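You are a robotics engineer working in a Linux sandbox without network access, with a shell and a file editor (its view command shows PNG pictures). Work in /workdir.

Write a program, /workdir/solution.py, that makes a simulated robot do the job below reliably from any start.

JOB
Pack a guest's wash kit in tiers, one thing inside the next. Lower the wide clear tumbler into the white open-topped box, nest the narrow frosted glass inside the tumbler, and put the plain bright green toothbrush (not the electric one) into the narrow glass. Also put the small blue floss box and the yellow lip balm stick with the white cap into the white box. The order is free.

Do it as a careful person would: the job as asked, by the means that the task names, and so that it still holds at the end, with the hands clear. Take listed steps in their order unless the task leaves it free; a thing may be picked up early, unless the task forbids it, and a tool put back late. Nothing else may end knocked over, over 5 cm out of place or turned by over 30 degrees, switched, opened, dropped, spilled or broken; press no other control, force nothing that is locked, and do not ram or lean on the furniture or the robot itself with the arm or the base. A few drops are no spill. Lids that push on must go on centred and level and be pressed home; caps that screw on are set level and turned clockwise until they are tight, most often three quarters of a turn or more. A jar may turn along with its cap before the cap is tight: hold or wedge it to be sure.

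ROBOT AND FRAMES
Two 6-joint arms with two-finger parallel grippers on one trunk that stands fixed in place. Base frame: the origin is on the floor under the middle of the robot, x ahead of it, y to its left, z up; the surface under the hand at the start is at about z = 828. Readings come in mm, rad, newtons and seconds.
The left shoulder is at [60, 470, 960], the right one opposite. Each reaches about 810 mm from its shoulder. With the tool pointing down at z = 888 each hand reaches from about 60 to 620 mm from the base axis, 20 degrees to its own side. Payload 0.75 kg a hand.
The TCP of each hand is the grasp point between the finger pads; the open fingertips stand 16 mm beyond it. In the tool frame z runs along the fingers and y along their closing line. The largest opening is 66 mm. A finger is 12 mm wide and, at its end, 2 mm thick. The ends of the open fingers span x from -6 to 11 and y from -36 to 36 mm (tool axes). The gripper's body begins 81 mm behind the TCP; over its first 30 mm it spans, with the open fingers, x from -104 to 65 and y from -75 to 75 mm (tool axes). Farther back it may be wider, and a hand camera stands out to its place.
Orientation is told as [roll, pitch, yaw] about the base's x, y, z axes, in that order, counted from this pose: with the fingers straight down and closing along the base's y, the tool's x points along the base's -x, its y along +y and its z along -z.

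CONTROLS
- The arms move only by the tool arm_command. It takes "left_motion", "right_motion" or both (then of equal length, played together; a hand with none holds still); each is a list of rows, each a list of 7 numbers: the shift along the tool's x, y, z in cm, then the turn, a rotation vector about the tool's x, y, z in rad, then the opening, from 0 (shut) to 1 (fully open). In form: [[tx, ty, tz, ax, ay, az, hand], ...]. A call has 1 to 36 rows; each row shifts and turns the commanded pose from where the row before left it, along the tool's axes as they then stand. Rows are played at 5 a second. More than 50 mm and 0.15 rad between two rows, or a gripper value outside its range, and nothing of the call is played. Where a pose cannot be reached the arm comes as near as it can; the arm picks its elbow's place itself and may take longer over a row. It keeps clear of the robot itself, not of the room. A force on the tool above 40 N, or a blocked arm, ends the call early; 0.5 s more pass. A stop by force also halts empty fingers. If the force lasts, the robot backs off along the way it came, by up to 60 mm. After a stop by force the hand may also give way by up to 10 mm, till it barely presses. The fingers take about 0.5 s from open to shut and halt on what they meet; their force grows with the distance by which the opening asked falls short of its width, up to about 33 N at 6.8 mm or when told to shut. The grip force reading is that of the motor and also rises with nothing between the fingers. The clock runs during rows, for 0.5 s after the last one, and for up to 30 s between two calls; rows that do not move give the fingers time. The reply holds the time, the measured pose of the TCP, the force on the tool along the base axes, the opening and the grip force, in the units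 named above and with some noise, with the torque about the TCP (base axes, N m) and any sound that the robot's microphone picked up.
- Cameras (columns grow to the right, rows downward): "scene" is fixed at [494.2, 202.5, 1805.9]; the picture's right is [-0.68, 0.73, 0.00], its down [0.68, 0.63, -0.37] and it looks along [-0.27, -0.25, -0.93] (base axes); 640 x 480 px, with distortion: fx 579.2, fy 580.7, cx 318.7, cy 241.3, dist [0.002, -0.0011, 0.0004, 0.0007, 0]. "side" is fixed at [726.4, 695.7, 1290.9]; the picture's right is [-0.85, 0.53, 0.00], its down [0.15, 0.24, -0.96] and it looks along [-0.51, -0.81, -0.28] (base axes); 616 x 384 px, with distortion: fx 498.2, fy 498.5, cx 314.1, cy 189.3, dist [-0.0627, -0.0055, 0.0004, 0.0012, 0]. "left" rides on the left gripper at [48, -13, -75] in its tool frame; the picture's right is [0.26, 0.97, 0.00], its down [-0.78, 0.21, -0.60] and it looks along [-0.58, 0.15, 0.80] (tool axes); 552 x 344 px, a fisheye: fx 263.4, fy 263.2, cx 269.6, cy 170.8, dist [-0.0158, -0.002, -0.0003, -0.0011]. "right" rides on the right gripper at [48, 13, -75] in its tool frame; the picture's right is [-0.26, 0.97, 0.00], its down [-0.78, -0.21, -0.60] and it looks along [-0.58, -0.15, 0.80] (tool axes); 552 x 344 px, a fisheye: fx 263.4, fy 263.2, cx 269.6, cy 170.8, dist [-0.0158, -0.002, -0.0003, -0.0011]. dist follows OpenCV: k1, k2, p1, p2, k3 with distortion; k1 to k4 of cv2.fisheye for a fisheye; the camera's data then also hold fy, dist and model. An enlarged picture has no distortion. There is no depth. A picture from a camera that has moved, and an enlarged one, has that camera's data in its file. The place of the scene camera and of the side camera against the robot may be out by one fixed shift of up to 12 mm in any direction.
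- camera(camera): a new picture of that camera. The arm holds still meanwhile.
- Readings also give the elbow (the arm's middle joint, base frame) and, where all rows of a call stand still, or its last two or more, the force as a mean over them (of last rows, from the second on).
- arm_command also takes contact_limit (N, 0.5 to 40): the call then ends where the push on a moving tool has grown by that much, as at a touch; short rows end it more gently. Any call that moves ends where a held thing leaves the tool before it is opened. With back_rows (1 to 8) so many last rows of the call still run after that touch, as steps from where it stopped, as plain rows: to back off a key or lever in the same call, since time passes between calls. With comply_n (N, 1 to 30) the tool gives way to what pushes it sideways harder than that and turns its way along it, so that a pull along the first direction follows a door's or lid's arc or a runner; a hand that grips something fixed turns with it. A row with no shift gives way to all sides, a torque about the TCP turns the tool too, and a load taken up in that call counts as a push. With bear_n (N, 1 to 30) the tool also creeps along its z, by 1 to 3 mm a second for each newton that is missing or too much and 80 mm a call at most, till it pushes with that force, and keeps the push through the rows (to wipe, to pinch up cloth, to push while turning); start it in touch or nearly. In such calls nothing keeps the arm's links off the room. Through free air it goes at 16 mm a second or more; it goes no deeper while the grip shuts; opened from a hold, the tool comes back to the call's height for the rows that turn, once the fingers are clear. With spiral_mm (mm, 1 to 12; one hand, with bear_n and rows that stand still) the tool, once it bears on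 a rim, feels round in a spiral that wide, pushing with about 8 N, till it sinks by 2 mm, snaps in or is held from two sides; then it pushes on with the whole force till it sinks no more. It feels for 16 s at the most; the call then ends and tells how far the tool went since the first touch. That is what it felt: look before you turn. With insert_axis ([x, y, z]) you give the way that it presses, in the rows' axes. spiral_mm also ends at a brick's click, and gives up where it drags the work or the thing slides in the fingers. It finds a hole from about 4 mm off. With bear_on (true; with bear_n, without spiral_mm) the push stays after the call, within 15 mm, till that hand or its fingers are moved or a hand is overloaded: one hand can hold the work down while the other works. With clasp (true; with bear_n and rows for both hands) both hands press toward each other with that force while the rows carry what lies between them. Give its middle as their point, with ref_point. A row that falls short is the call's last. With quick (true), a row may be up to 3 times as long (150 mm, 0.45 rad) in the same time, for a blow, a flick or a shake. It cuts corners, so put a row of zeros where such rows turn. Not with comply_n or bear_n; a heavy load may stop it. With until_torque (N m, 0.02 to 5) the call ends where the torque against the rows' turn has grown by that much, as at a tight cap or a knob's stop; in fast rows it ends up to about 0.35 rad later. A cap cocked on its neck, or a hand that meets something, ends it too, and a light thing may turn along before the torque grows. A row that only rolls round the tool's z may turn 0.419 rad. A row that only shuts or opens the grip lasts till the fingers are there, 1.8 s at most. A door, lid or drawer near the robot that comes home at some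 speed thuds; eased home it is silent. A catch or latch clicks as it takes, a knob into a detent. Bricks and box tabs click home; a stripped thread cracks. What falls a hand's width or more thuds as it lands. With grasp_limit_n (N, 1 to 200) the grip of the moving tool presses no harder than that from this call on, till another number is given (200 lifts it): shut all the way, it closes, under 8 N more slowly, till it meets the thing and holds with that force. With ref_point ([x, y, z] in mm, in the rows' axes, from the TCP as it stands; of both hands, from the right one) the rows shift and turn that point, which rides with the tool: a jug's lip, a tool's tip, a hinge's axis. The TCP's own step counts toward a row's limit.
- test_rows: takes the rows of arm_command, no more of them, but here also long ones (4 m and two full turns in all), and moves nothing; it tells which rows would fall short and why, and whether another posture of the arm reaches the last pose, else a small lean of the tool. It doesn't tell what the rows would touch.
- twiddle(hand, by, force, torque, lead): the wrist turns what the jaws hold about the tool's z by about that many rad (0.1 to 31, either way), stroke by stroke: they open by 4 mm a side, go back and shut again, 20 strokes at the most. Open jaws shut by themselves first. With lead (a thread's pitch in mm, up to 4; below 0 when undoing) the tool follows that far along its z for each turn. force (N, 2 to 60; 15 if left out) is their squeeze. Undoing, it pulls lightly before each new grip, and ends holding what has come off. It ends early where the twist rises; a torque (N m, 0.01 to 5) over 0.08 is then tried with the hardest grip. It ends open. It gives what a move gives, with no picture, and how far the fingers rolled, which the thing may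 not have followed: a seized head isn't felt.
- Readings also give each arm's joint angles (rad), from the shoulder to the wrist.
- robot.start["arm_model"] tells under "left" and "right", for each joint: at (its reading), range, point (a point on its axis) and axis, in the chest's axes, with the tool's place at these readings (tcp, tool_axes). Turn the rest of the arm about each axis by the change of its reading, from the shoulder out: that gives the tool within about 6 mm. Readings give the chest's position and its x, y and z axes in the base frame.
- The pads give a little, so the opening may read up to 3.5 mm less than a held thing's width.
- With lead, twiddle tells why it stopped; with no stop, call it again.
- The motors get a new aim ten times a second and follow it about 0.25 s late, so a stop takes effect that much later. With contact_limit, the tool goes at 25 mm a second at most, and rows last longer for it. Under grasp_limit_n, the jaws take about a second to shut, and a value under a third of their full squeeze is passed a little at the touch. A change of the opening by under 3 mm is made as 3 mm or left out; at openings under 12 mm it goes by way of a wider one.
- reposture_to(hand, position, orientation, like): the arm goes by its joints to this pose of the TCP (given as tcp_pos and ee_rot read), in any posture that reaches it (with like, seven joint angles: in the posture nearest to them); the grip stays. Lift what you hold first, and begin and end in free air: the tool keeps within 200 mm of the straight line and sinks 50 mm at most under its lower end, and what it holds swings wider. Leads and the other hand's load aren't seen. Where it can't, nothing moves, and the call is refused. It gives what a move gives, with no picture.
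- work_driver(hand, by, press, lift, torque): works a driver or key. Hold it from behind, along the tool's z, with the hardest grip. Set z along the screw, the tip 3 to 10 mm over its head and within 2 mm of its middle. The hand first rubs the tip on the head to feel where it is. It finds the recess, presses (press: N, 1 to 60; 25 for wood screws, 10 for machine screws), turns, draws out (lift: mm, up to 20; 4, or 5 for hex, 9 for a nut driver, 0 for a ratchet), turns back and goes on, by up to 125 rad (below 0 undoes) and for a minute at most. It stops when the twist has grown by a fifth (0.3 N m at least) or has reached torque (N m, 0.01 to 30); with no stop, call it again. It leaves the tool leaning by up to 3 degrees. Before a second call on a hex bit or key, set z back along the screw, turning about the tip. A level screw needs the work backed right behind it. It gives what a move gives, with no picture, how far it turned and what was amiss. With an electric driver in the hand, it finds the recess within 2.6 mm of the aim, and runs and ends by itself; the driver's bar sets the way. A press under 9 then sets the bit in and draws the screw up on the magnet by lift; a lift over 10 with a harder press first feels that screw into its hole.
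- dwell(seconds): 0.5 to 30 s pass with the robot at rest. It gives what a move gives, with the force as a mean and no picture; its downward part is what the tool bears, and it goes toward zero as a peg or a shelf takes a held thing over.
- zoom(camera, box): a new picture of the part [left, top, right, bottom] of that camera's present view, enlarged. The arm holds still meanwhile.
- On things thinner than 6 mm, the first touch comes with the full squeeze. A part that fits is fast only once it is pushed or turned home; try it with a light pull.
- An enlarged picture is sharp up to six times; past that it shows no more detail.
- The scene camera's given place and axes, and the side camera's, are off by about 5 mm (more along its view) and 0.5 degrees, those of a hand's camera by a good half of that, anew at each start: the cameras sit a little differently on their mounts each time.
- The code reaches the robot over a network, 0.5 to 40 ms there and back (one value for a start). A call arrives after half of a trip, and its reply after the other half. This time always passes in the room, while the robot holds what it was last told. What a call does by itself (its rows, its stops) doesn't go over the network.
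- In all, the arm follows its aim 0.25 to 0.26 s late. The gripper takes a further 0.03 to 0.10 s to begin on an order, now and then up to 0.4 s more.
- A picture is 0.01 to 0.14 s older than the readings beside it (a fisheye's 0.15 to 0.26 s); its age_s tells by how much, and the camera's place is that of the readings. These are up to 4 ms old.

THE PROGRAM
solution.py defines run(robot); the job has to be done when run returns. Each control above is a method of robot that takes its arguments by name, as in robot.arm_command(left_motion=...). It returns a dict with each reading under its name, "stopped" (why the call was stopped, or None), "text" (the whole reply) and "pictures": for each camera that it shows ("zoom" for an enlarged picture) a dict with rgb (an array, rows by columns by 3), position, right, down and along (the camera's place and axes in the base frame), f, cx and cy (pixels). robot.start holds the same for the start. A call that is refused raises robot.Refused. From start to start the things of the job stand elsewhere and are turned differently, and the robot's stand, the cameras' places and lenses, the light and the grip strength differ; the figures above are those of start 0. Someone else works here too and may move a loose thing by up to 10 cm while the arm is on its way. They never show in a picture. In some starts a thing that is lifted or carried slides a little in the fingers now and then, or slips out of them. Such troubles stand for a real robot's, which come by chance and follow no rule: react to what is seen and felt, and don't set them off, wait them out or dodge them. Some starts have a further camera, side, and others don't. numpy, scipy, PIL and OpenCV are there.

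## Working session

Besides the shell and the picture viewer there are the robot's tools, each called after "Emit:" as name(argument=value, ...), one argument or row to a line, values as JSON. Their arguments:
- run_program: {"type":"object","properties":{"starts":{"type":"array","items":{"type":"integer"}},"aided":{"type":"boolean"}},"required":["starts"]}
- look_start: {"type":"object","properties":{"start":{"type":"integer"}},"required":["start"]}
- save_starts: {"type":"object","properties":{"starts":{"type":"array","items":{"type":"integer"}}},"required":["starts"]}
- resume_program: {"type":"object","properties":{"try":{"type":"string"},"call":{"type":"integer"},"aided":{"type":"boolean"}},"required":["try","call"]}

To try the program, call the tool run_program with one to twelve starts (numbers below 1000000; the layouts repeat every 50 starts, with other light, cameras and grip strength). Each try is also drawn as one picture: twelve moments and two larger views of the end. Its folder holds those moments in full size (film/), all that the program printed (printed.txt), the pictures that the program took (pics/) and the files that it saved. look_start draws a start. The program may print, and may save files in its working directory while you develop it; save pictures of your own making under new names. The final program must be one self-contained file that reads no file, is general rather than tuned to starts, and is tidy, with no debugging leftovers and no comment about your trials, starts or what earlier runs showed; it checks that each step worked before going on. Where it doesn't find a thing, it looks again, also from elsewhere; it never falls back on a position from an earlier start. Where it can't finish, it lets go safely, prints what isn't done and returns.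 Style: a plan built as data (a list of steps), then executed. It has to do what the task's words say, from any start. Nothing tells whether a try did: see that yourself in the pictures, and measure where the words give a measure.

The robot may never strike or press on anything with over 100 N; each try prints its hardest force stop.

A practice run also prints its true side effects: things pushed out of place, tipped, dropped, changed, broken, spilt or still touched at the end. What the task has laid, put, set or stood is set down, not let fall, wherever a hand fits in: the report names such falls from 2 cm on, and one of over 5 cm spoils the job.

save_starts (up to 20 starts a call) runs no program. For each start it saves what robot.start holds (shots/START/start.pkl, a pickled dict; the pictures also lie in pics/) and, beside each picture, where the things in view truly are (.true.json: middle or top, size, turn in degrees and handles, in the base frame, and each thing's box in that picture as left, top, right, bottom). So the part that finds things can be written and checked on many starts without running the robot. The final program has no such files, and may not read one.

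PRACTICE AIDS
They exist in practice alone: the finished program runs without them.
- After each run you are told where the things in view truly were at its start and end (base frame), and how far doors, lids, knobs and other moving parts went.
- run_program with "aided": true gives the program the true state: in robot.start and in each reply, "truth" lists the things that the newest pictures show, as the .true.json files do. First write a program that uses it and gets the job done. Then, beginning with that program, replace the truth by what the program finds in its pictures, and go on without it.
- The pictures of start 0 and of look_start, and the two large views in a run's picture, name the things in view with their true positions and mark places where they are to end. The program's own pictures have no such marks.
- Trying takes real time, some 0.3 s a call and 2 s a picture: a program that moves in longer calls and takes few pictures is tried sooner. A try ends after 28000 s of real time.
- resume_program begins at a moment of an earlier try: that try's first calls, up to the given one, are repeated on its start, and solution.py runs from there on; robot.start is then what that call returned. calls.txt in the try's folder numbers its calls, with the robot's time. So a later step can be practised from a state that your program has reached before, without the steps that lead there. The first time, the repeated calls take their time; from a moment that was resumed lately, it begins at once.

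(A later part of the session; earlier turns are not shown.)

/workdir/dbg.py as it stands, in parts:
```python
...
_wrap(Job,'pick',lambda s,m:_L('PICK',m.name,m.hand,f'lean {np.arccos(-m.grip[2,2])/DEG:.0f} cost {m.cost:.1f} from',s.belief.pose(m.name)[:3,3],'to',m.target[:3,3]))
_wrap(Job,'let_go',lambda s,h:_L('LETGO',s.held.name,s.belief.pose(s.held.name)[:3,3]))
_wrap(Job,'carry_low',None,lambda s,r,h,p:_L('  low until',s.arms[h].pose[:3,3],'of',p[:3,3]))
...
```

```bash
cd /workdir && sed -i "s/_wrap(Job,'let_go',lambda s,h:/_wrap(Job,'let_go',lambda s,h,**k:/" dbg.py && cat src/p8_job.py
```

```text
# ---------------------------------------------------------------- looking

SEARCH = (180, -440), (780, 540)
SIDE = {"left": 1, "right": -1}
UNSEEN = Sighting(0.0, 0.0, 0, 0.0, 0.0)


def parked(hand):
    return shift(300, 480 * SIDE[hand], 1140) @ pointing(0)


def lookouts(hand):
    """Poses from which a hand's camera sees the counter, each from another side."""
    side = SIDE[hand]
    return [shift(x, y * side, z) @ pointing(yaw * side * DEG, lean * DEG) @ spin(X, roll * side * DEG) for x, y, z, yaw, lean, roll
            in ((300, 250, 1130, -45, 0, 0), (300, 40, 1100, 5, -5, 10), (440, 200, 1100, -80, 5, 15), (320, 330, 1120, 0, -10, 0))]


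def on_level(mm, degrees):
    """The doubt about a thing that rests on a known level."""
    return spread((mm, mm, 0), (0, 0, degrees))


class Eyes:
    """Keeps the belief true to the pictures."""

    def __init__(self, robot, belief, counter):
        self.robot, self.belief, self.counter, self.scene = robot, belief, counter, None
        for hand in HANDS:
            belief.fit(belief.take(hand, robot.start["pictures"][hand]), ["fingers"])

    def view(self, camera):
        view = self.belief.take(camera, self.robot.camera(camera=camera)["pictures"][camera])
        if camera == "scene":
            self.scene = view
        return view

    def zoom(self, name, pose):
        """An enlarged scene picture of a thing at this pose, or None where that lies outside the view."""
        scene, kind = self.scene, KINDS[name]
        point = apply(invert(self.belief.eye(scene)), (pose @ kind.middle)[None, :3, 3])[0]
        pixel, size = scene.project(point), np.array([scene.width, scene.height])
        if not scene.shows(pixel, -15):
            return None
        half = size / size[0] * max(54, 1.4 * (kind.radius + 30) * scene.lens["f"] / point[Z])
        middle = np.clip(pixel, half, size - half)
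        box = [int(v) for v in (*(middle - half), *(middle + half))]
        return self.belief.take("scene", self.robot.zoom(camera="scene", box=box)["pictures"]["zoom"])

    def search(self, view, name, kind, low, high):
        """Likely poses of a thing on the counter, where no other thing is."""
        others = apart_from(self.belief.things(), name)
        return [(share, pose) for share, pose in scan(view, self.belief.eye(view), kind, low, high, COUNTER, self.belief.walls(view, name))
                if share > 0.4 and clearance(BODIES[name], pose[None], others)[0] > -1.5]

    def adopt(self, view, name, poses, support=0.0):
        """Note a thing at that one of the poses which the view bears out best. Returns whether it bears out any."""
        belief = self.belief
        before = best = belief.state()
        for pose in poses:
            if name == "box" and belief.last.get(name, pose)[:3, X] @ pose[:3, X] < 0:    # it keeps the way round that it had
                pose = pose @ spin(Z, np.pi)
            boxed = name != "box" and inside(name, {**belief.things(), name: pose}, "box")
            belief.put(name, shift(z=KINDS["box"].floor * boxed) @ pose, on_level(30, 15), "box" if boxed else None)
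            sighting = belief.fit(view, [name], hunt=False)[name]
            if sighting.seen and sighting.support > support:
                best, support = belief.state(), sighting.support
            belief.restore(before)
        belief.restore(best)
        return best is not before

    def likeliest(self, name, kind, low, high):
        """Search the scene picture, and the likely places again in enlarged ones. Returns (view, pose) or None."""
        likely, close = self.search(self.scene, name, kind, low, high), []
        for share, pose in likely[:4]:
            view = self.zoom(name, pose) if share > likely[0][0] - 0.15 else None
            if view:
                middle = (pose @ kind.middle)[:2, 3]
                close += [(*item, view) for item in self.search(view, name, kind, middle - 12, middle + 12)]
        share, pose, view = max(close, key=lambda item: item[0], default=(0, None, None))
        return (view, pose) if share > kind.proof else None

    def find(self, name, low=SEARCH[0], high=SEARCH[1]):
        """Look for a thing with the scene camera. A glass that is not found standing may lie, either way round."""
        found = self.likeliest(name, KINDS[name], low, high)
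        if not (found and self.adopt(found[0], name, found[1:])) and name == "glass":
            found = self.likeliest(name, LYING_GLASS, low, high)
            if found:
                view, pose = found
                middle = shift(*(pose @ LYING_GLASS.middle)[:3, 3])
                self.adopt(view, name, [pose, middle @ spin(Z, np.pi) @ invert(middle) @ pose], 0.8)

    def find_from(self, hand):
        """Look for the lost things in a hand's picture."""
        view = self.view(hand)
        self.belief.fit(view, list(self.belief.things()))
        for name in self.belief.lost():
            found = self.search(view, name, KINDS[name], *SEARCH)
            if found and found[0][0] > KINDS[name].proof + 0.1:
                self.adopt(view, name, [found[0][1]])
        self.counter.add(view, self.belief.eye(view), self.belief.things())

    def refit(self, view, name):
        """How a thing shows in a view, allowing for a nudge."""
        sighting = self.belief.fit(view, [name])[name]
        if not sighting.seen and sighting.clear > 0.25:
            before = self.belief.state()
            self.belief.loosen(name, spread(6, 8) if self.belief.anchors[name].bearer in HANDS else on_level(6, 6))
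            second = self.belief.fit(view, [name])[name]
            if second.seen and second.support > 0.7:
                return second
            self.belief.restore(before)
        return sighting

    def closely(self, name):
        """How a thing shows in an enlarged scene picture."""
        view = self.zoom(name, self.belief.pose(name))
        return self.refit(view, name) if view else UNSEEN

    def tinted(self, name, camera):
        """Whether a thing's colour shows in the mouth of what holds it."""
        holder = self.belief.anchors[name].bearer
        if name not in COLOURS or holder not in KINDS:
            return False
        view, points = self.view(camera), BODIES[holder].points
        mouth = points[points[:, Z] == KINDS[holder].height] * [0.9, 0.9, 1]
        pixels = view.project(apply(invert(self.belief.eye(view)) @ self.belief.pose(holder), mouth))
        mask = cv2.fillConvexPoly(np.zeros_like(view.wood), hull_of(pixels), 1.0)
        return (view.cue_at(COLOURS[name], np.argwhere(mask)[:, ::-1]) > 0.5).sum() > 12

    def audit(self):
        """Take a scene picture and forget the things on the counter that have gone from their places."""
        view, standing = self.view("scene"), self.belief.borne_by(None)
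        for name in standing:
            pose = self.belief.pose(name)
            share = view.match(outline_of(name, pose), invert(self.belief.eye(view)) @ pose[None], 2.5)[0]
            if share < 0.6 and self.closely(name).missing:
                self.belief.forget(name)
        return [name for name in standing if name not in self.belief.anchors]

    def glance(self, hand, *names):
        """Look with a hand's camera, and with the scene camera where in doubt. Returns the things that were seen."""
        view, seen = self.view(hand), []
        for name, first in self.belief.fit(view, list(self.belief.things())).items():
            named, standing = name in names, name in self.belief.borne_by(None)
            doubted = not first.seen or name == "box" if named else standing and first.missing
            second = self.closely(name) if doubted else UNSEEN
            if named and not first.seen and not second.seen and not (standing and second.missing):
                first = self.refit(view, name)
            if first.seen or second.seen:
                seen.append(name)
            elif standing and (second.missing or named and first.missing):
                self.belief.forget(name)
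                raise Trouble(f"the {KINDS[name].title} is not where it was")
        return seen


# ---------------------------------------------------------------- the job

ATTEMPTS, FAILURES, SEARCHES = 16, 4, 2    # the most: plans made, failed moves of one thing, vain searches
CARRYING, FREE = 20.0, 34.0    # mm a row


class Job:
    def __init__(self, robot):
        self.belief, self.counter, self.failures = Belief(robot.start), Counter(), []
        self.eyes, self.planner = Eyes(robot, self.belief, self.counter), Planner(self.belief, self.counter, 0, self.failures)
        self.arms = {hand: Arm(robot, self.belief, hand) for hand in HANDS}
        self.home = None       # where the box stood when it was first taken
        self.held = None       # the move whose thing is in a hand
        self.origin = None     # where that thing was taken from
        self.mapped = False    # whether the hands' cameras have looked over the counter
        self.vain_searches = 0

    def load(self, hand):
        """What a hand carries. The box sags in the fingers, but rights itself as it is set down."""
        arm = self.arms[hand]
        for name in self.belief.borne_by(hand):
            return Load(arm.width, name, invert(self.held.grip) if name == "box" else invert(arm.pose) @ self.belief.pose(name))
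        return Load(arm.width)

    def route(self, hand, start, end):
        return self.planner.route(hand, start, end, self.belief.things(), self.load(hand))[1]

    def travel(self, hand, pose, *watched):
        """Go to a pose by a clear way, with a look at the watched things shortly before it."""
        arm = self.arms[hand]
        path, pace = self.route(hand, arm.pose, pose), CARRYING if self.belief.borne_by(hand) else FREE
        if path is None:
            raise Trouble(f"the {hand} hand has no clear way")
        left = np.linalg.norm(self.belief.tool(hand, arm.model.forward(path))[:, :3, 3] - pose[:3, 3], axis=1)
        split = np.argmax(left < 60)
        if watched and left[0] > 100:
            arm.follow(path[:split], pace)
            self.eyes.glance(hand, *watched)
            path = path[split:]
        arm.follow(path, pace)

    def carry_low(self, hand, pose):
        """Take the held thing toward a higher pose just above the counter, where a fall does least harm."""
        arm = self.arms[hand]
        path = self.planner.low_way(hand, arm.pose, pose, self.belief.things(), self.load(hand))
        for count in range(len(path), 5, -3):
            if self.route(hand, self.belief.tool(hand, arm.model.forward(path[count - 1])), pose) is not None:
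                arm.follow(path[:count], CARRYING)
                self.check_hold()
                return self.watch()

    def park(self, *hands):
        for hand in hands:
            if not self.belief.borne_by(hand) and np.linalg.norm((self.arms[hand].pose - parked(hand))[:3, 3]) > 50:
                self.travel(hand, parked(hand))

    def look_over(self):
        """Find with the scene camera the things whose places are not known."""
        self.eyes.audit()
        for name in self.belief.lost():
            self.eyes.find(name)
        self.counter.add(self.eyes.scene, self.belief.eye(self.eyes.scene), self.belief.things())

    def survey(self):
        """Find every thing, first with the scene camera and then with the hands'. The first survey also maps the counter."""
        belief = self.belief
        self.park(*HANDS)
        self.look_over()
        if self.held and belief.lost():
            self.eyes.find_from(self.held.hand)
        if self.held and belief.lost() and self.held.name != "box":    # the loaded arm may hide it
            self.travel(self.held.hand, shift(z=KINDS["box"].height + OVER) @ self.origin @ self.held.grip)
            self.look_over()
            self.eyes.find_from(self.held.hand)
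        if not self.held and self.vain_searches < SEARCHES:
            for hand in HANDS:
                for pose in lookouts(hand):
                    if not self.mapped or belief.lost():
                        self.travel(hand, pose)
                        self.eyes.find_from(hand)
                self.park(hand)
            self.mapped, self.vain_searches = True, self.vain_searches + bool(belief.lost())

    def watch(self):
        for name in self.eyes.audit():
            raise Trouble(f"the {KINDS[name].title} is not where it was")

    def pick(self, move):
        """Take a thing, lift it, and make sure that it came along."""
        arm, belief, name = self.arms[move.hand], self.belief, move.name

        def above(z):
            return shift(z=z) @ belief.pose(name) @ move.grip

        rise = rise_of(name, belief.pose(name), belief.things())
        self.park(*set(HANDS) - {move.hand})
        self.watch()
        arm.set_fingers(move.grips.ready)
        self.travel(move.hand, above(max(rise, LIFT) + 4), name)
        if name == "brush":    # its handle looks the same when it is pushed along
            belief.loosen(name, on_level(12, 2))
        self.eyes.glance(move.hand, name)
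        arm.settle(above(max(rise, LIFT) - 3))
        self.eyes.glance(move.hand, name)
        if arm.lower(above(0), 18) > 8:
            raise Trouble(f"the fingers met something above the {KINDS[name].title}")
        arm.settle(above(0))
        self.origin = belief.pose(name)
        if name == "box" and self.home is None:
            self.home = self.origin
        arm.set_fingers(0, grasp_limit_n=move.grips.force)
        if not max(0.8, move.grips.width - 6) < arm.width < move.grips.width + 3.5:
            arm.set_fingers(move.grips.ready)
            belief.forget(name)
            raise Trouble(f"the fingers missed the {KINDS[name].title}")
        belief.put(name, self.origin, spread(2, 3), move.hand)
        self.held = replace(move, grip=invert(self.origin) @ arm.pose)
        arm.glide(shift(z=rise) @ arm.pose)
        self.check_hold()
        self.eyes.glance(move.hand, name)

    def holds(self):
        return self.arms[self.held.hand].width > max(0.8, self.held.grips.width * 0.6 - 1.5)

    def check_hold(self):
        if not self.holds():
            raise Trouble(f"the {KINDS[self.held.name].title} has left the fingers")

    def aim(self, step):
        """The target for the held thing as it now sits in the fingers, in its holder's frame."""
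        hand, things = self.held.hand, self.belief.things()
        grips = replace(self.held.grips, poses=invert(self.load(hand).pose)[None], cost=np.zeros(1))
        targets = step.poses(things)[:, None] @ grips.turns
        cost = self.planner.leaving(step, hand, grips, things)[..., 0] + extent(step_of(invert(self.held.target) @ targets)) / 60
        if not np.isfinite(cost).any():
            raise Trouble(f"there is no room to {step.words}")
        self.held.target = targets[np.unravel_index(cost.argmin(), cost.shape)]
        return invert(self.belief.frame(step.holder)) @ self.held.target

    def place(self, step):
        """Set the held thing down, let go and draw the hand back."""
        move, belief, name = self.held, self.belief, step.name
        arm, watched = self.arms[move.hand], [name] + ["box"] * bool(step.holder)
        target = self.aim(step)

        def above(z):
            return shift(z=z) @ belief.frame(step.holder) @ target @ invert(self.load(move.hand).pose)

        rise = rise_of(name, move.target, belief.things())
        if step.holder and not inside(name, belief.things(), "box"):
            self.carry_low(move.hand, above(rise + 6))
        try:
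            self.travel(move.hand, above(rise + 6), *watched)
        except Overload:
            if name == "box" and self.free_below():
                self.set_down(self.landed(), None)
            raise
        self.watch()
        if name == "box":    # it needs no fine aim, and is too heavy for a stretched arm to draw back in
            return self.set_down(self.landed(), None)
        for _ in range(2):
            belief.loosen(name, spread(1.5, 2))
            self.eyes.glance(move.hand, *watched)
            self.check_hold()
            arm.settle(above(rise), KINDS[name].height * 0.7)
        if step.holder:
            if arm.lower(above(rise - OVER - 14), 10) > 7:
                raise Trouble(f"the {KINDS[name].title} caught on a rim")
            arm.settle(above(rise - OVER - 24))
        self.set_down(above(0), step.holder)

    def landed(self):
        """The hand's pose once the held thing rests on the counter straight below it."""
        arm = self.arms[self.held.hand]
        pose = arm.pose @ self.load(arm.hand).pose
        return shift(z=resting(self.held.name, pose, None, {})[Z, 3] - pose[Z, 3]) @ arm.pose

    def free_below(self):
        name, things = self.held.name, self.belief.things()
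        others = apart_from(things, name, *contents(name, things))
        return clearance(BODIES[name], resting(name, things[name], None, things)[None], others, self.counter)[0] > 0

    def set_down(self, pose, holder):
        """Lower the hand to about this pose, until the held thing bears, and let go."""
        arm, name = self.arms[self.held.hand], self.held.name
        short = arm.lower(shift(z=8) @ pose, 25) + 8
        if short < 15:
            short = arm.lower(shift(z=-8) @ pose, 5, landing=True) - 8
        if short > 30:    # less may mean that it has slid down in the fingers
            raise Trouble(f"the {KINDS[name].title} did not go all the way down")
        self.check_hold()
        self.let_go(holder)

    def let_go(self, holder, fallen=False):
        move, belief = self.held, self.belief
        arm, name = self.arms[move.hand], move.name
        pose, leaning = resting(name, belief.pose(name), holder, belief.things()), name == "brush" and holder
        arm.set_fingers(WIDEST if leaning else move.grips.loose if holder else move.grips.ready)
        belief.put(name, pose, spread((8, 8, 1), (9, 9, 50)) if leaning else on_level(4, 5), holder)
        self.held = None
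        if leaning:    # going up, a finger would lift it by its head
            arm.glide(arm.pose @ shift(z=-65))
        else:
            arm.glide(above_free(arm.pose, belief.things()))
        if name not in self.eyes.glance(move.hand, name) and not self.eyes.tinted(name, move.hand):
            self.park(move.hand)
            self.eyes.view("scene")
            self.confirm(name, fallen)

    def confirm(self, name, fallen=False):
        """Make sure that a thing shows where it was put or, if its holder hides it, that it is not beside that.

        The brush stands out of its holder, so it has to show; and so has a thing that was not felt to land.
        """
        sighting = self.eyes.closely(name)
        if sighting.seen:
            return
        bearer, place = self.belief.anchors[name].bearer, self.belief.pose(name)[:2, 3]
        self.eyes.find(name, place - 170, place + 170)
        if self.belief.anchors[name].bearer != bearer:
            raise Trouble(f"the {KINDS[name].title} did not stay where it was put")
        if (fallen or name == "brush") and (sighting.missing or name in COLOURS) and not self.eyes.tinted(name, "scene"):
            self.belief.forget(name)
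            raise Trouble(f"the {KINDS[name].title} does not show where it should be")

    def do(self, step):
        move = self.planner.move(step, self.belief.things())
        if move is None:
            raise Trouble(f"no hand can {step.words}")
        self.failures.append((move.name, move.hand, self.belief.pose(move.name) @ move.grip))
        self.pick(move)
        self.place(step)
        self.failures.pop()

    def back_off(self):
        """After a trouble: open fingers that have lost their hold, and lift the hands clear."""
        belief = self.belief
        if self.held and not self.holds():
            move, things = self.held, belief.things()
            holder = move.step.holder if move.step.holder in things else None
            if holder and inside(move.name, {**things, move.name: resting(move.name, things[move.name], holder, things)}):
                self.let_go(holder, fallen=True)
            else:
                self.held = None
                belief.forget(move.name)
                self.arms[move.hand].set_fingers(min(WIDEST, max(move.grips.loose, self.arms[move.hand].width + 6)))
        for hand, arm in self.arms.items():
            name = self.load(hand).name
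            if name:
                pose = belief.pose(name)
                rise = rise_of(name, pose, belief.things())
                if name != "box" and (rise > LIFT or pose[Z, 3] < COUNTER + rise / 2):
                    arm.glide(shift(z=rise) @ arm.pose)
            elif arm.pose[Z, 3] < COUNTER + 150:
                arm.glide(above_free(arm.pose, belief.things()))

    def unload(self):
        """Stand the held thing on a free place, or put it back while another thing's place is not known."""
        name = self.held.name
        if self.belief.lost() and name != "box" or not stands(self.origin):
            self.held.target = self.origin
            self.held.step = setting(name, self.origin, f"put the {KINDS[name].title} back")
        else:
            self.held.step = self.planner.aside(name, self.belief.things())
        self.place(self.held.step)

    def plan(self):
        """The list of steps that are left, for the things that have been found; failing that, for as many as can be packed."""
        things = self.belief.things()
        if self.belief.lost() and (self.vain_searches < SEARCHES or "box" not in things):
            raise Trouble("not found: " + ", ".join(KINDS[name].title for name in self.belief.lost()))
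        failed = [name for name, *_ in self.failures]
        usable = {name for name in things if failed.count(name) < FAILURES or inside(name, things) or name == "box"}
        todo = [name for name in HOLDERS if not inside(name, things) and usable >= {name, *holders_of(name)}]
        but_one = [[name for name in todo if stuck not in [name, *holders_of(name)]] for stuck in todo[::-1]]
        home = things["box"] if self.home is None else self.home
        for caution, names in [(1, todo)] + [(0, names) for names in [todo, *but_one, []]]:
            plan = Planner(self.belief, self.counter, caution, self.failures).plan(things, home, names)
            if plan is not None:
                return plan
        return []

    def attempt(self):
        """Set right what a trouble has left, then plan what remains and do it. Returns whether there was any step to do."""
        self.back_off()
        self.survey()
        if self.held:
            self.held.retries += 1
            if self.held.retries == 1 and not self.belief.lost():
                self.place(self.held.step)
            else:
                self.unload()
            self.survey()
        plan = self.plan()
        print("Plan:", "; ".join(step.words for step in plan))
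        for step in plan:
            self.do(step)
        self.park(*HANDS)
        self.watch()
        for name in self.belief.things():
            self.confirm(name)
        return bool(plan)

    def withdraw(self):
        """Set down whatever is held, if need be on what lies straight below it, and clear the hands."""
        with contextlib.suppress(Trouble):
            self.back_off()
            if self.held:
                self.unload()
        with contextlib.suppress(Trouble):
            if self.held:
                self.arms[self.held.hand].lower(shift(z=-5) @ self.landed(), 10)
                self.let_go(None)
        with contextlib.suppress(Trouble):
            self.back_off()
            self.park(*HANDS)

    def undone(self):
        things = self.belief.things()
        left = [packing(name, 1).words for name in HOLDERS if not inside(name, things)]
        astray = self.home is not None and not ("box" in things and at_home(things["box"], self.home))
        return left + [homing(self.home).words] if astray else left


def above_free(pose, things):
    """The pose straight above this one at which the fingertips are clear of what stands under them."""
    tops = [(pose_ @ KINDS[name].middle)[Z, 3] * 2 - pose_[Z, 3] for name, pose_ in things.items()
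            if np.linalg.norm((pose_ @ KINDS[name].middle)[:2, 3] - pose[:2, 3]) < max(KINDS[name].half) + 25]
    return shift(z=max([pose[Z, 3] + LIFT] + [top + FINGERTIP + 15 for top in tops]) - pose[Z, 3]) @ pose


def run(robot):
    job = Job(robot)
    for _ in range(ATTEMPTS):
        try:
            if not job.attempt() or not job.undone():
                break
        except (Trouble, robot.Refused) as trouble:
            print("Trouble:", trouble)
    else:
        job.withdraw()
    print("Not done: " + "; ".join(job.undone()) if job.undone() else "The wash kit is packed.")
```

```bash
cd /workdir && cat src/p1_geometry.py src/p2_things.py src/p3_vision.py
```

```text
"""Pack a wash kit: floss, lip balm and tumbler into the box, glass into the tumbler, brush into the glass.

Things are found by fitting their outlines to the pictures. The same fits calibrate the scene camera and
both arms. Grips and paths are chosen against a model of the hand. Lengths are in mm, angles in rad.
"""
import contextlib
import functools
import itertools
from dataclasses import dataclass, replace

import cv2
import numpy as np
from scipy.spatial.transform import Rotation

X, Y, Z = range(3)
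DEG = np.pi / 180
COUNTER = 828.0
HANDS = ("left", "right")


class Trouble(Exception):
    """A step did not work as planned."""


class Overload(Trouble):
    """An arm was stopped by the force on it."""


# ---------------------------------------------------------------- poses (4 x 4, may be stacked)

def shift(x=0.0, y=0.0, z=0.0):
    x, y, z = np.broadcast_arrays(x, y, z)
    T = np.zeros(x.shape + (4, 4)) + np.eye(4)
    T[..., 0, 3], T[..., 1, 3], T[..., 2, 3] = x, y, z
    return T


def spin(axis, angle):
    angle = np.asarray(angle, float)
    T = np.zeros(angle.shape + (4, 4)) + np.eye(4)
    i, j = (axis + 1) % 3, (axis + 2) % 3
    T[..., i, i] = T[..., j, j] = np.cos(angle)
    T[..., j, i], T[..., i, j] = np.sin(angle), -np.sin(angle)
    return T


def nudge(step):
    """The pose for a shift and a rotation vector."""
    step = np.asarray(step, float)
    T = shift(step[..., 0], step[..., 1], step[..., 2])
    T[..., :3, :3] = Rotation.from_rotvec(step[..., 3:].reshape(-1, 3)).as_matrix().reshape(T.shape[:-2] + (3, 3))
    return T


def step_of(T):
    """The shift and the rotation vector of a pose."""
    turn = Rotation.from_matrix(T[..., :3, :3].reshape(-1, 3, 3)).as_rotvec().reshape(T.shape[:-2] + (3,))
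    return np.concatenate([T[..., :3, 3], turn], -1)


def extent(steps):
    """The size of shifts and turns, with a turn counted as the way of a point 300 mm out."""
    return np.maximum(np.linalg.norm(steps[..., :3], axis=-1), 300 * np.linalg.norm(steps[..., 3:], axis=-1))


def invert(T):
    out = np.zeros_like(T)
    out[..., :3, :3] = np.swapaxes(T[..., :3, :3], -1, -2)
    out[..., :3, 3] = -np.einsum("...ij,...j->...i", out[..., :3, :3], T[..., :3, 3])
    out[..., 3, 3] = 1
    return out


def apply(T, points):
    return points @ np.swapaxes(T[..., :3, :3], -1, -2) + T[..., None, :3, 3]


def flat(place):
    """The pose for (x, y, yaw)."""
    place = np.asarray(place, float)
    return shift(place[..., 0], place[..., 1]) @ spin(Z, place[..., 2])


def place_of(T):
    return np.stack([T[..., 0, 3], T[..., 1, 3], np.arctan2(T[..., 1, 0], T[..., 0, 0])], -1)


def blend(A, B, share):
    """Poses on the straight way from A to B."""
    return A @ nudge(np.multiply.outer(share, step_of(invert(A) @ B)))


def pointing(yaw, lean=0.0):
    """The tool pointing down, turned by yaw, with its fingers leant toward where the hand camera looks."""
    return spin(Z, yaw) @ spin(Y, np.pi - np.asarray(lean, float))


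def stands(pose):
    return pose[Z, Z] > 0.7


def unit(v):
    return v / (np.linalg.norm(v, axis=-1, keepdims=True) + 1e-12)


def wrap(angle):
    return (angle + np.pi) % (2 * np.pi) - np.pi


def combos(*axes):
    """All combinations of the values, as one array for each axis."""
    return [a.ravel() for a in np.meshgrid(*[np.asarray(a, float) for a in axes], indexing="ij")]


class Kinematics:
    """Joints: azimuth, upper arm from the vertical, elbow bend, forearm roll, wrist pitch, wrist roll."""

    LOW = np.array([-2.0, -0.9, 0.38, -1.7, 0.3, -2.85])
    HIGH = np.array([2.0, 1.33, 2.4, 1.7, 2.08, 2.85])
    EASY_BEND, LEAST_BEND = 1.05, 0.78    # the straighter the elbow, the greater a force the joints' friction reads as

    def __init__(self, model, chest):
        points = np.array(model["point"])
        self.shoulder = points[1] + chest
        self.upper = np.linalg.norm(points[3] - points[1])
        self.fore = np.linalg.norm(points[5] - points[3])
        self.hand = np.linalg.norm(model["tcp"] - points[5])

    def forward(self, q):
        az, up, bend, twist, pitch, roll = np.moveaxis(q, -1, 0)
        return (shift(*self.shoulder) @ spin(Z, az) @ spin(Y, up) @ shift(z=self.upper) @ spin(Y, bend)
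                @ shift(z=self.fore) @ spin(Z, twist) @ spin(Y, pitch) @ spin(Z, roll) @ shift(z=self.hand))

    def inverse(self, T, least_bend=0.0):
        d = T[..., :3, 3] - self.hand * T[..., :3, 2] - self.shoulder
        az = np.arctan2(d[..., 1], d[..., 0])
        cosine = ((d ** 2).sum(-1) - self.upper ** 2 - self.fore ** 2) / (2 * self.upper * self.fore)
        bend = np.arccos(np.clip(cosine, -1, np.cos(least_bend)))
        up = (np.arctan2(np.hypot(d[..., 0], d[..., 1]), d[..., 2])
              - np.arctan2(self.fore * np.sin(bend), self.upper + self.fore * np.cos(bend)))
        M = spin(Y, -up - bend) @ spin(Z, -az) @ T
        return np.stack([az, up, bend, np.arctan2(M[..., 1, 2], M[..., 0, 2]), np.arccos(np.clip(M[..., 2, 2], -1, 1)),
                         np.arctan2(M[..., 2, 1], -M[..., 2, 0])], -1)

    def slack(self, q):
        """How far the joints are from their working limits; below 0 the pose is out of reach."""
        return np.minimum(q - self.LOW, self.HIGH - q).min(-1)

    def lever(self, q):
        """How far the wrist stands out from the shoulder and from the elbow, in metres."""
        fore = self.fore * np.sin(q[..., 1] + q[..., 2])
        return (self.upper * np.sin(q[..., 1]) + fore) / 1000, fore / 1000


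# ---------------------------------------------------------------- the things and their outlines

WHITE, BLUE, GREEN, YELLOW, BLACK, WALL, LIP, FROST, DARK_RING, PALE_RING = range(10)
FINGERTIP, WIDEST = 15.3, 66.0


def strokes(point, tangent, out, cue, limit=-1.0, rounding=0.0):
    """Outline samples. Each shows where the silhouette's normal lies within `limit` (a cosine) of `out`."""
    rows = np.ones((len(point), 13))
    rows[:, 0:3], rows[:, 3:6], rows[:, 6:9] = point, unit(np.array(tangent, float)), unit(np.array(out, float))
    rows[:, 9:12] = limit, rounding, cue
    return rows


def faint(*parts):
    """Samples that help a fit but often do not show."""
    rows = np.vstack(parts)
    rows[:, 12] = 0.5
    return rows


def spaced(a, b, step):
    count = max(1, int(round(np.linalg.norm(np.subtract(b, a)) / step)))
    return np.add(a, np.multiply.outer((np.arange(count) + 0.5) / count, np.subtract(b, a)))


def circle(radius, step):
    angle = spaced(0, 2 * np.pi, step / radius)
    return np.stack([np.cos(angle), np.sin(angle), 0 * angle], 1)


def ring(radius, z, cue, step, facing=0):
    """A circle that always shows, or the edge of a cylinder's end that faces up (1) or down (-1)."""
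    out = circle(radius, step)
    return strokes(out * radius + [0, 0, z], np.cross([0, 0, 1], out), out + [0, 0, facing], cue, 0.707 if facing else -1)


def flanks(radii, heights, cue, step):
    axis = spaced([0, 0, heights[0]], [0, 0, heights[1]], step)
    rows = np.vstack([strokes(axis, [0, 0, 1], [side, 0.01 * side, 0], cue) for side in (-1, 1)])
    rows[:, 10] = np.interp(rows[:, Z], heights, radii)
    return rows


def cuboid(half_x, half_y, low, high):
    return np.stack(np.meshgrid([-half_x, half_x], [-half_y, half_y], [low, high], indexing="ij"), -1)


def block(corners, cue, step, rounding=0.0):
    """The edges of a solid with 2 x 2 x 2 corners."""
    middle, rows = corners.mean((0, 1, 2)), []
    for axis, i, j in itertools.product(range(3), (0, 1), (0, 1)):
        c = np.moveaxis(corners, axis, 0)
        a, b = c[:, i, j]
        normals = [unit(np.cross(b - a, other - a)) for other in (c[0, 1 - i, j], c[0, i, 1 - j])]
        first, second = [n * np.sign(n @ (a - middle)) for n in normals]
        rows.append(strokes(spaced(a, b, step), b - a, first + second, cue, first @ unit(first + second), rounding))
    return np.vstack(rows)


def box_outline():
    c = cuboid(71.0, 46.0, 0.0, 125.0)[:, :, 1].reshape(4, 3)[[0, 1, 3, 2, 0]]
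    lip = [strokes(spaced(a, b, 12), b - a, -(a + b) * [1, 1, 0], LIP) for a, b in zip(c, c[1:])]
    return np.vstack([block(cuboid(72.5, 47.5, 2.5, 122.5), WALL, 8, 2.5), faint(*lip)])


def brush_outline():
    head = block(cuboid(10.5, 4.0, 158.0, 184.0) + [6.0, 0, 0], GREEN, 5)
    return np.vstack([flanks((5.1, 3.85), (2, 154), GREEN, 8), ring(5, 0, GREEN, 4, -1),
                      head[(head[:, Z] > 159) | (head[:, X] > 6)]])


def glass_outline():
    return np.vstack([ring(24.8, 105, FROST, 3.5, 1), ring(23.4, 105, PALE_RING, 3.5, -1),
                      faint(ring(19.2, 6, FROST, 7), flanks((21.0, 24.0), (10, 100), FROST, 10))])


def lying_glass_outline():
    return np.vstack([flanks((21.9, 24.7), (3, 102), FROST, 5), ring(24.8, 105, FROST, 5, 1), ring(21.8, 0, FROST, 5, -1)])


def balm_outline():
    return np.vstack([ring(8.6, 65.7, WHITE, 2.5, 1), flanks((9, 9), (41, 64), WHITE, 4), ring(9, 40, WHITE, 3, -1),
                      flanks((8.9, 8.9), (2, 34), YELLOW, 7), ring(8.5, 0, YELLOW, 5, -1)])


def finger_outline(opening):
    rows = []
    for side in (-1, 1):
        corners = np.array([[[(x + back * dx, side * (opening / 2 + y + back * dy), FINGERTIP - back) for back in (0, 36)]
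                             for y, dy in ((-0.08, 0.093), (1.63, 0.434))] for x, dx in ((-1.4, -0.347), (8.4, 0.199))])
        edges = block(corners, BLACK, 1.5)
        rows.append(edges[edges[:, Z] > FINGERTIP - 30])
    return np.vstack(rows)


@dataclass(frozen=True)
class Kind:
    """A thing in its own frame: the origin is in the middle of its foot and z runs up it."""
    title: str
    half: tuple          # half its length and width
    height: float
    outline: np.ndarray
    rests: tuple         # (pose on a surface, period of its yaw, colour at its middle or None) for each way it may rest
    grain: float         # how finely it is searched for
    wall: float = 0.0
    floor: float = 0.0
    taper: float = 0.0   # how much narrower its foot is, on each side
    proof: float = 0.55  # the share of its outline that must show for it to count as found

    @property
    def round(self):
        return self.half[0] == self.half[1]

    @property
    def middle(self):
        return shift(z=self.height / 2)

    @property
    def radius(self):
        return float(np.linalg.norm([*self.half, self.height / 2]))


def lying(height, thickness, roll=0.0):
    return shift(-height / 2, 0, thickness / 2) @ spin(Y, np.pi / 2) @ spin(Z, roll)


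UPRIGHT = np.eye(4)
KINDS = {
    "box": Kind("white box", (75, 50), 125, box_outline(), ((UPRIGHT, np.pi, None),), 12, wall=4, floor=4, proof=0.68),
    "tumbler": Kind("tumbler", (40, 40), 92, ring(38.5, 91.5, DARK_RING, 4), ((UPRIGHT, 0, None),), 3,
                    wall=3, floor=12, taper=3),
    "glass": Kind("narrow glass", (25, 25), 105, glass_outline(), ((UPRIGHT, 0, None),), 2.5, wall=3, floor=8, taper=3),
    "floss": Kind("floss box", (22.5, 9), 50, block(cuboid(21.6, 8.1, 0.8, 49.2), BLUE, 4, 0.8),
                  ((UPRIGHT, np.pi, BLUE), (lying(50, 18, np.pi / 2), np.pi, BLUE), (lying(50, 45), np.pi, BLUE)), 4),
    "balm": Kind("lip balm", (9, 9), 66, balm_outline(), ((UPRIGHT, 0, None), (lying(66, 17.5), 2 * np.pi, YELLOW)), 3.5),
    "brush": Kind("toothbrush", (5, 5), 184, brush_outline(),
                  tuple((lying(184, 10, roll), 2 * np.pi, GREEN) for roll in (np.pi / 2, -np.pi / 2)), 4),
}
LYING_GLASS = replace(KINDS["glass"], outline=lying_glass_outline(), grain=7, proof=0.75,
                      rests=((shift(-52.5, 0, 22) @ spin(Y, np.pi / 2 - 3 / 105), np.pi, None),))
BOX_INSIDE = np.array([71.0, 46.0])
HOLDERS = {"tumbler": "box", "floss": "box", "balm": "box", "glass": "tumbler", "brush": "glass"}
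SMALL = ("floss", "balm")
COLOURS = {"floss": BLUE, "balm": YELLOW, "brush": GREEN}


def outline_of(name, pose):
    return (LYING_GLASS if name == "glass" and not stands(pose) else KINDS[name]).outline


# ---------------------------------------------------------------- pictures

def lookup(image, u, v):
    count, width = u.size, 1024
    padded = [np.resize(np.asarray(a, np.float32).ravel(), (count // width + 1, width)) for a in (u, v)]
    values = cv2.remap(image, *padded, cv2.INTER_LINEAR, borderMode=cv2.BORDER_REPLICATE)
    return values.reshape((-1,) + image.shape[2:])[:count].reshape(u.shape + image.shape[2:])


@dataclass
class Trace:
    """The outline samples that face the camera, for one or many poses of a thing."""
    owner: np.ndarray    # the pose that each belongs to
    point: np.ndarray    # in the thing's frame
    normal: np.ndarray
    cue: np.ndarray
    trust: np.ndarray
    grain: np.ndarray    # mm for one step across the outline
    pixel: np.ndarray
    across: np.ndarray   # pixels for one such step
    clear: np.ndarray    # in the picture and not hidden


class View:
    """One picture, its lens, and how much each pixel looks like each cue."""

    def __init__(self, camera, picture):
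        self.camera, self.lens = camera, picture
        left, _, right = np.linalg.svd(np.array([picture["right"], picture["down"], picture["along"]], float).T)
        self.read = shift(*picture["position"])
        self.read[:3, :3] = left @ right
        self.rgb = cv2.GaussianBlur(np.asarray(picture["rgb"], np.float32), (0, 0), 0.7)
        self.height, self.width = self.rgb.shape[:2]
        r, g, b = np.moveaxis(self.rgb, 2, 0)
        top = self.rgb.max(2)
        warmth = (r - b) / (r + b + 12)
        hue = (g - b) / np.maximum(r - b, 8)
        shade = np.log(top + 15)
        colours = [np.minimum((0.27 - np.abs(warmth)) / 0.15, (top - 70) / 40) - np.abs(2 * g - r - b) / (top + 12),
                   (b - g - 2) / (b + 15) / 0.2, (g - np.maximum(r, b)) / (g + 15) / 0.2,
                   np.minimum((hue - 0.55) / 0.15, (warmth - 0.2) / 0.15), (60 - top) / 25]
        colours = np.clip(colours, 0, 1)
        contrasts = [colours[WHITE] + 0.7 * np.log(b + 15), shade / 0.12, -warmth / 0.04, -shade / 0.3, -warmth / 0.05]
        self.cues = np.vstack([*colours, *contrasts])
        self.black, self.dim = (cv2.morphologyEx(mask.astype(np.float32), cv2.MORPH_OPEN, np.ones((7, 7)))    # the robot, surely or maybe
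                                for mask in ((top < 40) & (b < r + 12), (top < 100) & (np.abs(warmth) < 0.1)))
        self.wood = ((warmth > 0.14) & (hue > 0.22) & (hue < 0.62) & (top > 45)).astype(np.float32)

    def project(self, points):
        """Pixels of points in the camera's frame."""
        x, y, z = np.moveaxis(points, -1, 0)
        k = self.lens.get("dist")
        if self.lens.get("model") == "fisheye":
            r = np.hypot(x, y) + 1e-6
            angle = np.arctan2(r, z)
            a = np.minimum(angle * angle, 2.5)
            scale = angle * (1 + a * (k[0] + a * (k[1] + a * (k[2] + a * k[3])))) / r
            x, y = x * scale, y * scale
        else:
            x, y = x / np.maximum(z, 1), y / np.maximum(z, 1)
            if k is not None:
                a = np.minimum(x * x + y * y, 1.0)
                scale = 1 + a * (k[0] + a * (k[1] + a * k[4]))
                x, y = (x * scale + 2 * k[2] * x * y + k[3] * (a + 2 * x * x),
                        y * scale + 2 * k[3] * x * y + k[2] * (a + 2 * y * y))
        return np.stack([self.lens["cx"] + self.lens["f"] * x, self.lens["cy"] + self.lens.get("fy", self.lens["f"]) * y], -1)

    def shows(self, pixel, border=3):
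        return ((pixel > border) & (pixel < np.array([self.width, self.height]) - 1 - border)).all(-1)

    def cue_at(self, cue, pixel):
        return lookup(self.cues, pixel[..., 0], np.clip(pixel[..., 1], 0, self.height - 1) + cue * self.height)

    def trace(self, outline, poses, box=None):
        """Outline of a thing at these poses in the camera's frame; `box` is the pose of a box that may hide it."""
        outline, poses = outline.astype(np.float32), poses.astype(np.float32)
        eyes = invert(poses)[:, :3, 3]
        point, tangent, out = outline[:, 0:3], outline[:, 3:6], outline[:, 6:9]
        lever = np.cross(out, tangent)
        facing = (lever * point).sum(1) - eyes @ lever.T
        along = (tangent * point).sum(1) - eyes @ tangent.T
        aside = (point ** 2).sum(1) - 2 * eyes @ point.T + (eyes ** 2).sum(1)[:, None] - along ** 2
        owner, i = np.nonzero(np.abs(facing) > outline[:, 9] * np.sqrt(np.maximum(aside, 0)))
        ray = point[i] - eyes[owner]
        normal = unit(np.cross(tangent[i], ray)) * np.sign(facing[owner, i])[:, None]
        point, cue = point[i] + normal * outline[i, 10:11], outline[i, 11].astype(int)
        grain = np.maximum(0.7, np.linalg.norm(ray, axis=1) / np.float32(self.lens["f"]))
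        turn = poses[owner, :3, :3]
        seen = np.einsum("nij,nj->ni", turn, point) + poses[owner, :3, 3]
        pixel = self.project(seen)
        across = self.project(seen + np.einsum("nij,nj->ni", turn, normal) * grain[:, None]) - pixel
        clear = self.shows(pixel) & ((lookup(self.black, *(pixel - 1.5 * across).T) < 0.1) | (cue == BLACK))
        if box is not None:
            clear &= ~behind_walls(invert(box), seen)
        return Trace(owner, point, normal, cue, outline[i, 12], grain, pixel, across, clear)

    def match(self, outline, poses, slack, box=None):
        """The share of the outline that the picture bears out at each pose, to within `slack` steps."""
        shares = []
        for part in np.array_split(poses, len(poses) * len(outline) // 200000 + 1):
            t = self.trace(outline, part, box)
            outer, inner, middle, beyond, outside = (self.cue_at(t.cue, t.pixel + t.across * (slack * s))
                                                     for s in (-1, -0.4, 0, 0.4, 1))
            core = np.maximum(inner, middle)
            contrast = np.where(t.cue >= DARK_RING, np.maximum(core, beyond) - np.maximum(outer, outside),
                                np.maximum(core, outer) - outside)
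            votes = np.where(t.clear, np.clip(contrast, 0, 1), 0.15)
            shares.append(np.bincount(t.owner, votes * t.trust, len(part)) / (np.bincount(t.owner, t.trust, len(part)) + 1))
        return np.concatenate(shares)

    def edges(self, t, reach):
        """How many steps outward of each traced sample its edge lies, and whether one was found."""
        steps = np.arange(-reach - 3, reach + 3.1, 0.5)
        pixels = t.pixel[:, None] + t.across[:, None] * steps[:, None]
        cue, rgb = self.cue_at(t.cue[:, None], pixels), lookup(self.rgb, pixels[..., 0], pixels[..., 1])
        ridge = (cue[:, 4:-8] + cue[:, 5:-7] + cue[:, 6:-6] + cue[:, 7:-5] + cue[:, 8:-4]) / 5
        ridge = ridge - np.maximum(cue[:, :-12], cue[:, 12:])
        step = np.clip(np.maximum(cue[:, 2:-10], cue[:, 4:-8]) - cue[:, 10:-2], 0, 1)
        slope = np.linalg.norm(rgb[:, 7:-5] - rgb[:, 5:-7], axis=2)
        is_ring = t.cue[:, None] >= DARK_RING
        strength = np.where(is_ring, ridge, step)
        response = np.where(is_ring, ridge, slope * (step > 0.3))
        rows, best = np.arange(len(cue)), response.argmax(1)
        peak = np.clip(best, 1, response.shape[1] - 2)
        before, at, after = (np.where(is_ring, ridge, slope)[rows, peak + k] for k in (-1, 0, 1))
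        offset = steps[6:-6][peak] + np.clip(0.25 * (before - after) / np.minimum(before - 2 * at + after, -1e-6), -0.3, 0.3)
        return offset, t.clear & (best == peak) & (strength[rows, peak] > 0.3)


def behind_walls(to_box, points):
    """Which of these points, given in a camera's frame, the box's walls hide from it."""
    eye, ray = to_box[:3, 3], points @ to_box[:3, :3].T
    hidden = np.zeros(len(points), bool)
    for axis, side in itertools.product((X, Y), (-1, 1)):
        share = (side * (BOX_INSIDE[axis] + 2) - eye[axis]) / (ray[:, axis] + 1e-9)
        hit = eye + share[:, None] * ray
        hidden |= ((share > 0) & (share < 1) & (np.abs(hit[:, 1 - axis]) < BOX_INSIDE[1 - axis] + 5)
                   & (hit[:, Z] < KINDS["box"].height + 3) & (hit[:, Z] > -3))
    share = -eye[Z] / (ray[:, Z] + 1e-9)
    return hidden | (share > 0) & (share < 0.99) & (np.abs(eye + share[:, None] * ray)[:, :2] < BOX_INSIDE + 5).all(1)


def scan(view, eye, kind, low, high, level, box=None):
    """Likely poses of a thing that rests at this level between two corners, as (share matched, pose), best first."""
    to_camera, found = invert(eye), []
    spots = np.stack(combos(*[np.arange(a, b + 0.1, kind.grain) for a, b in zip(low, high)], [level]), 1)
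    for rest, period, colour in kind.rests:
        pixel = view.project(apply(to_camera, spots + (rest @ kind.middle)[:3, 3]))
        keep = view.shows(pixel, -20) if colour is None else view.shows(pixel) & (view.cue_at(colour, pixel) > 0.5)
        if not keep.any():
            continue
        turn = kind.grain / kind.radius * 1.3
        yaws = spaced(0, period, turn)
        index, yaw = combos(np.flatnonzero(keep), yaws)
        places = np.column_stack([spots[index.astype(int), :2], yaw])
        grain = max(0.7, np.linalg.norm(spots[keep].mean(0) - eye[:3, 3]) / view.lens["f"])

        def shares(at, slack, outline):
            return view.match(outline, to_camera @ shift(z=level) @ flat(at) @ rest, max(2.5, slack / grain), box)

        coarse = shares(places, kind.grain, kind.outline[::3])
        for _ in range(4):
            if coarse.max() < 0.2:
                break
            place = places[coarse.argmax()]
            coarse[np.linalg.norm(places[:, :2] - place[:2], axis=1) < 4 * kind.grain] = 0
            for scale in (1, 0.4):
                steps = np.linspace(-scale, scale, 5)
                near = place + np.stack(combos(steps * kind.grain, steps * kind.grain, steps * turn if period else [0]), 1)
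                fine = shares(near, kind.grain * scale / 2, kind.outline)
                place = near[fine > fine.max() - 0.02].mean(0)
            found.append((fine.max(), shift(z=level) @ flat(place) @ rest))
    return sorted(found, key=lambda item: -item[0])
```

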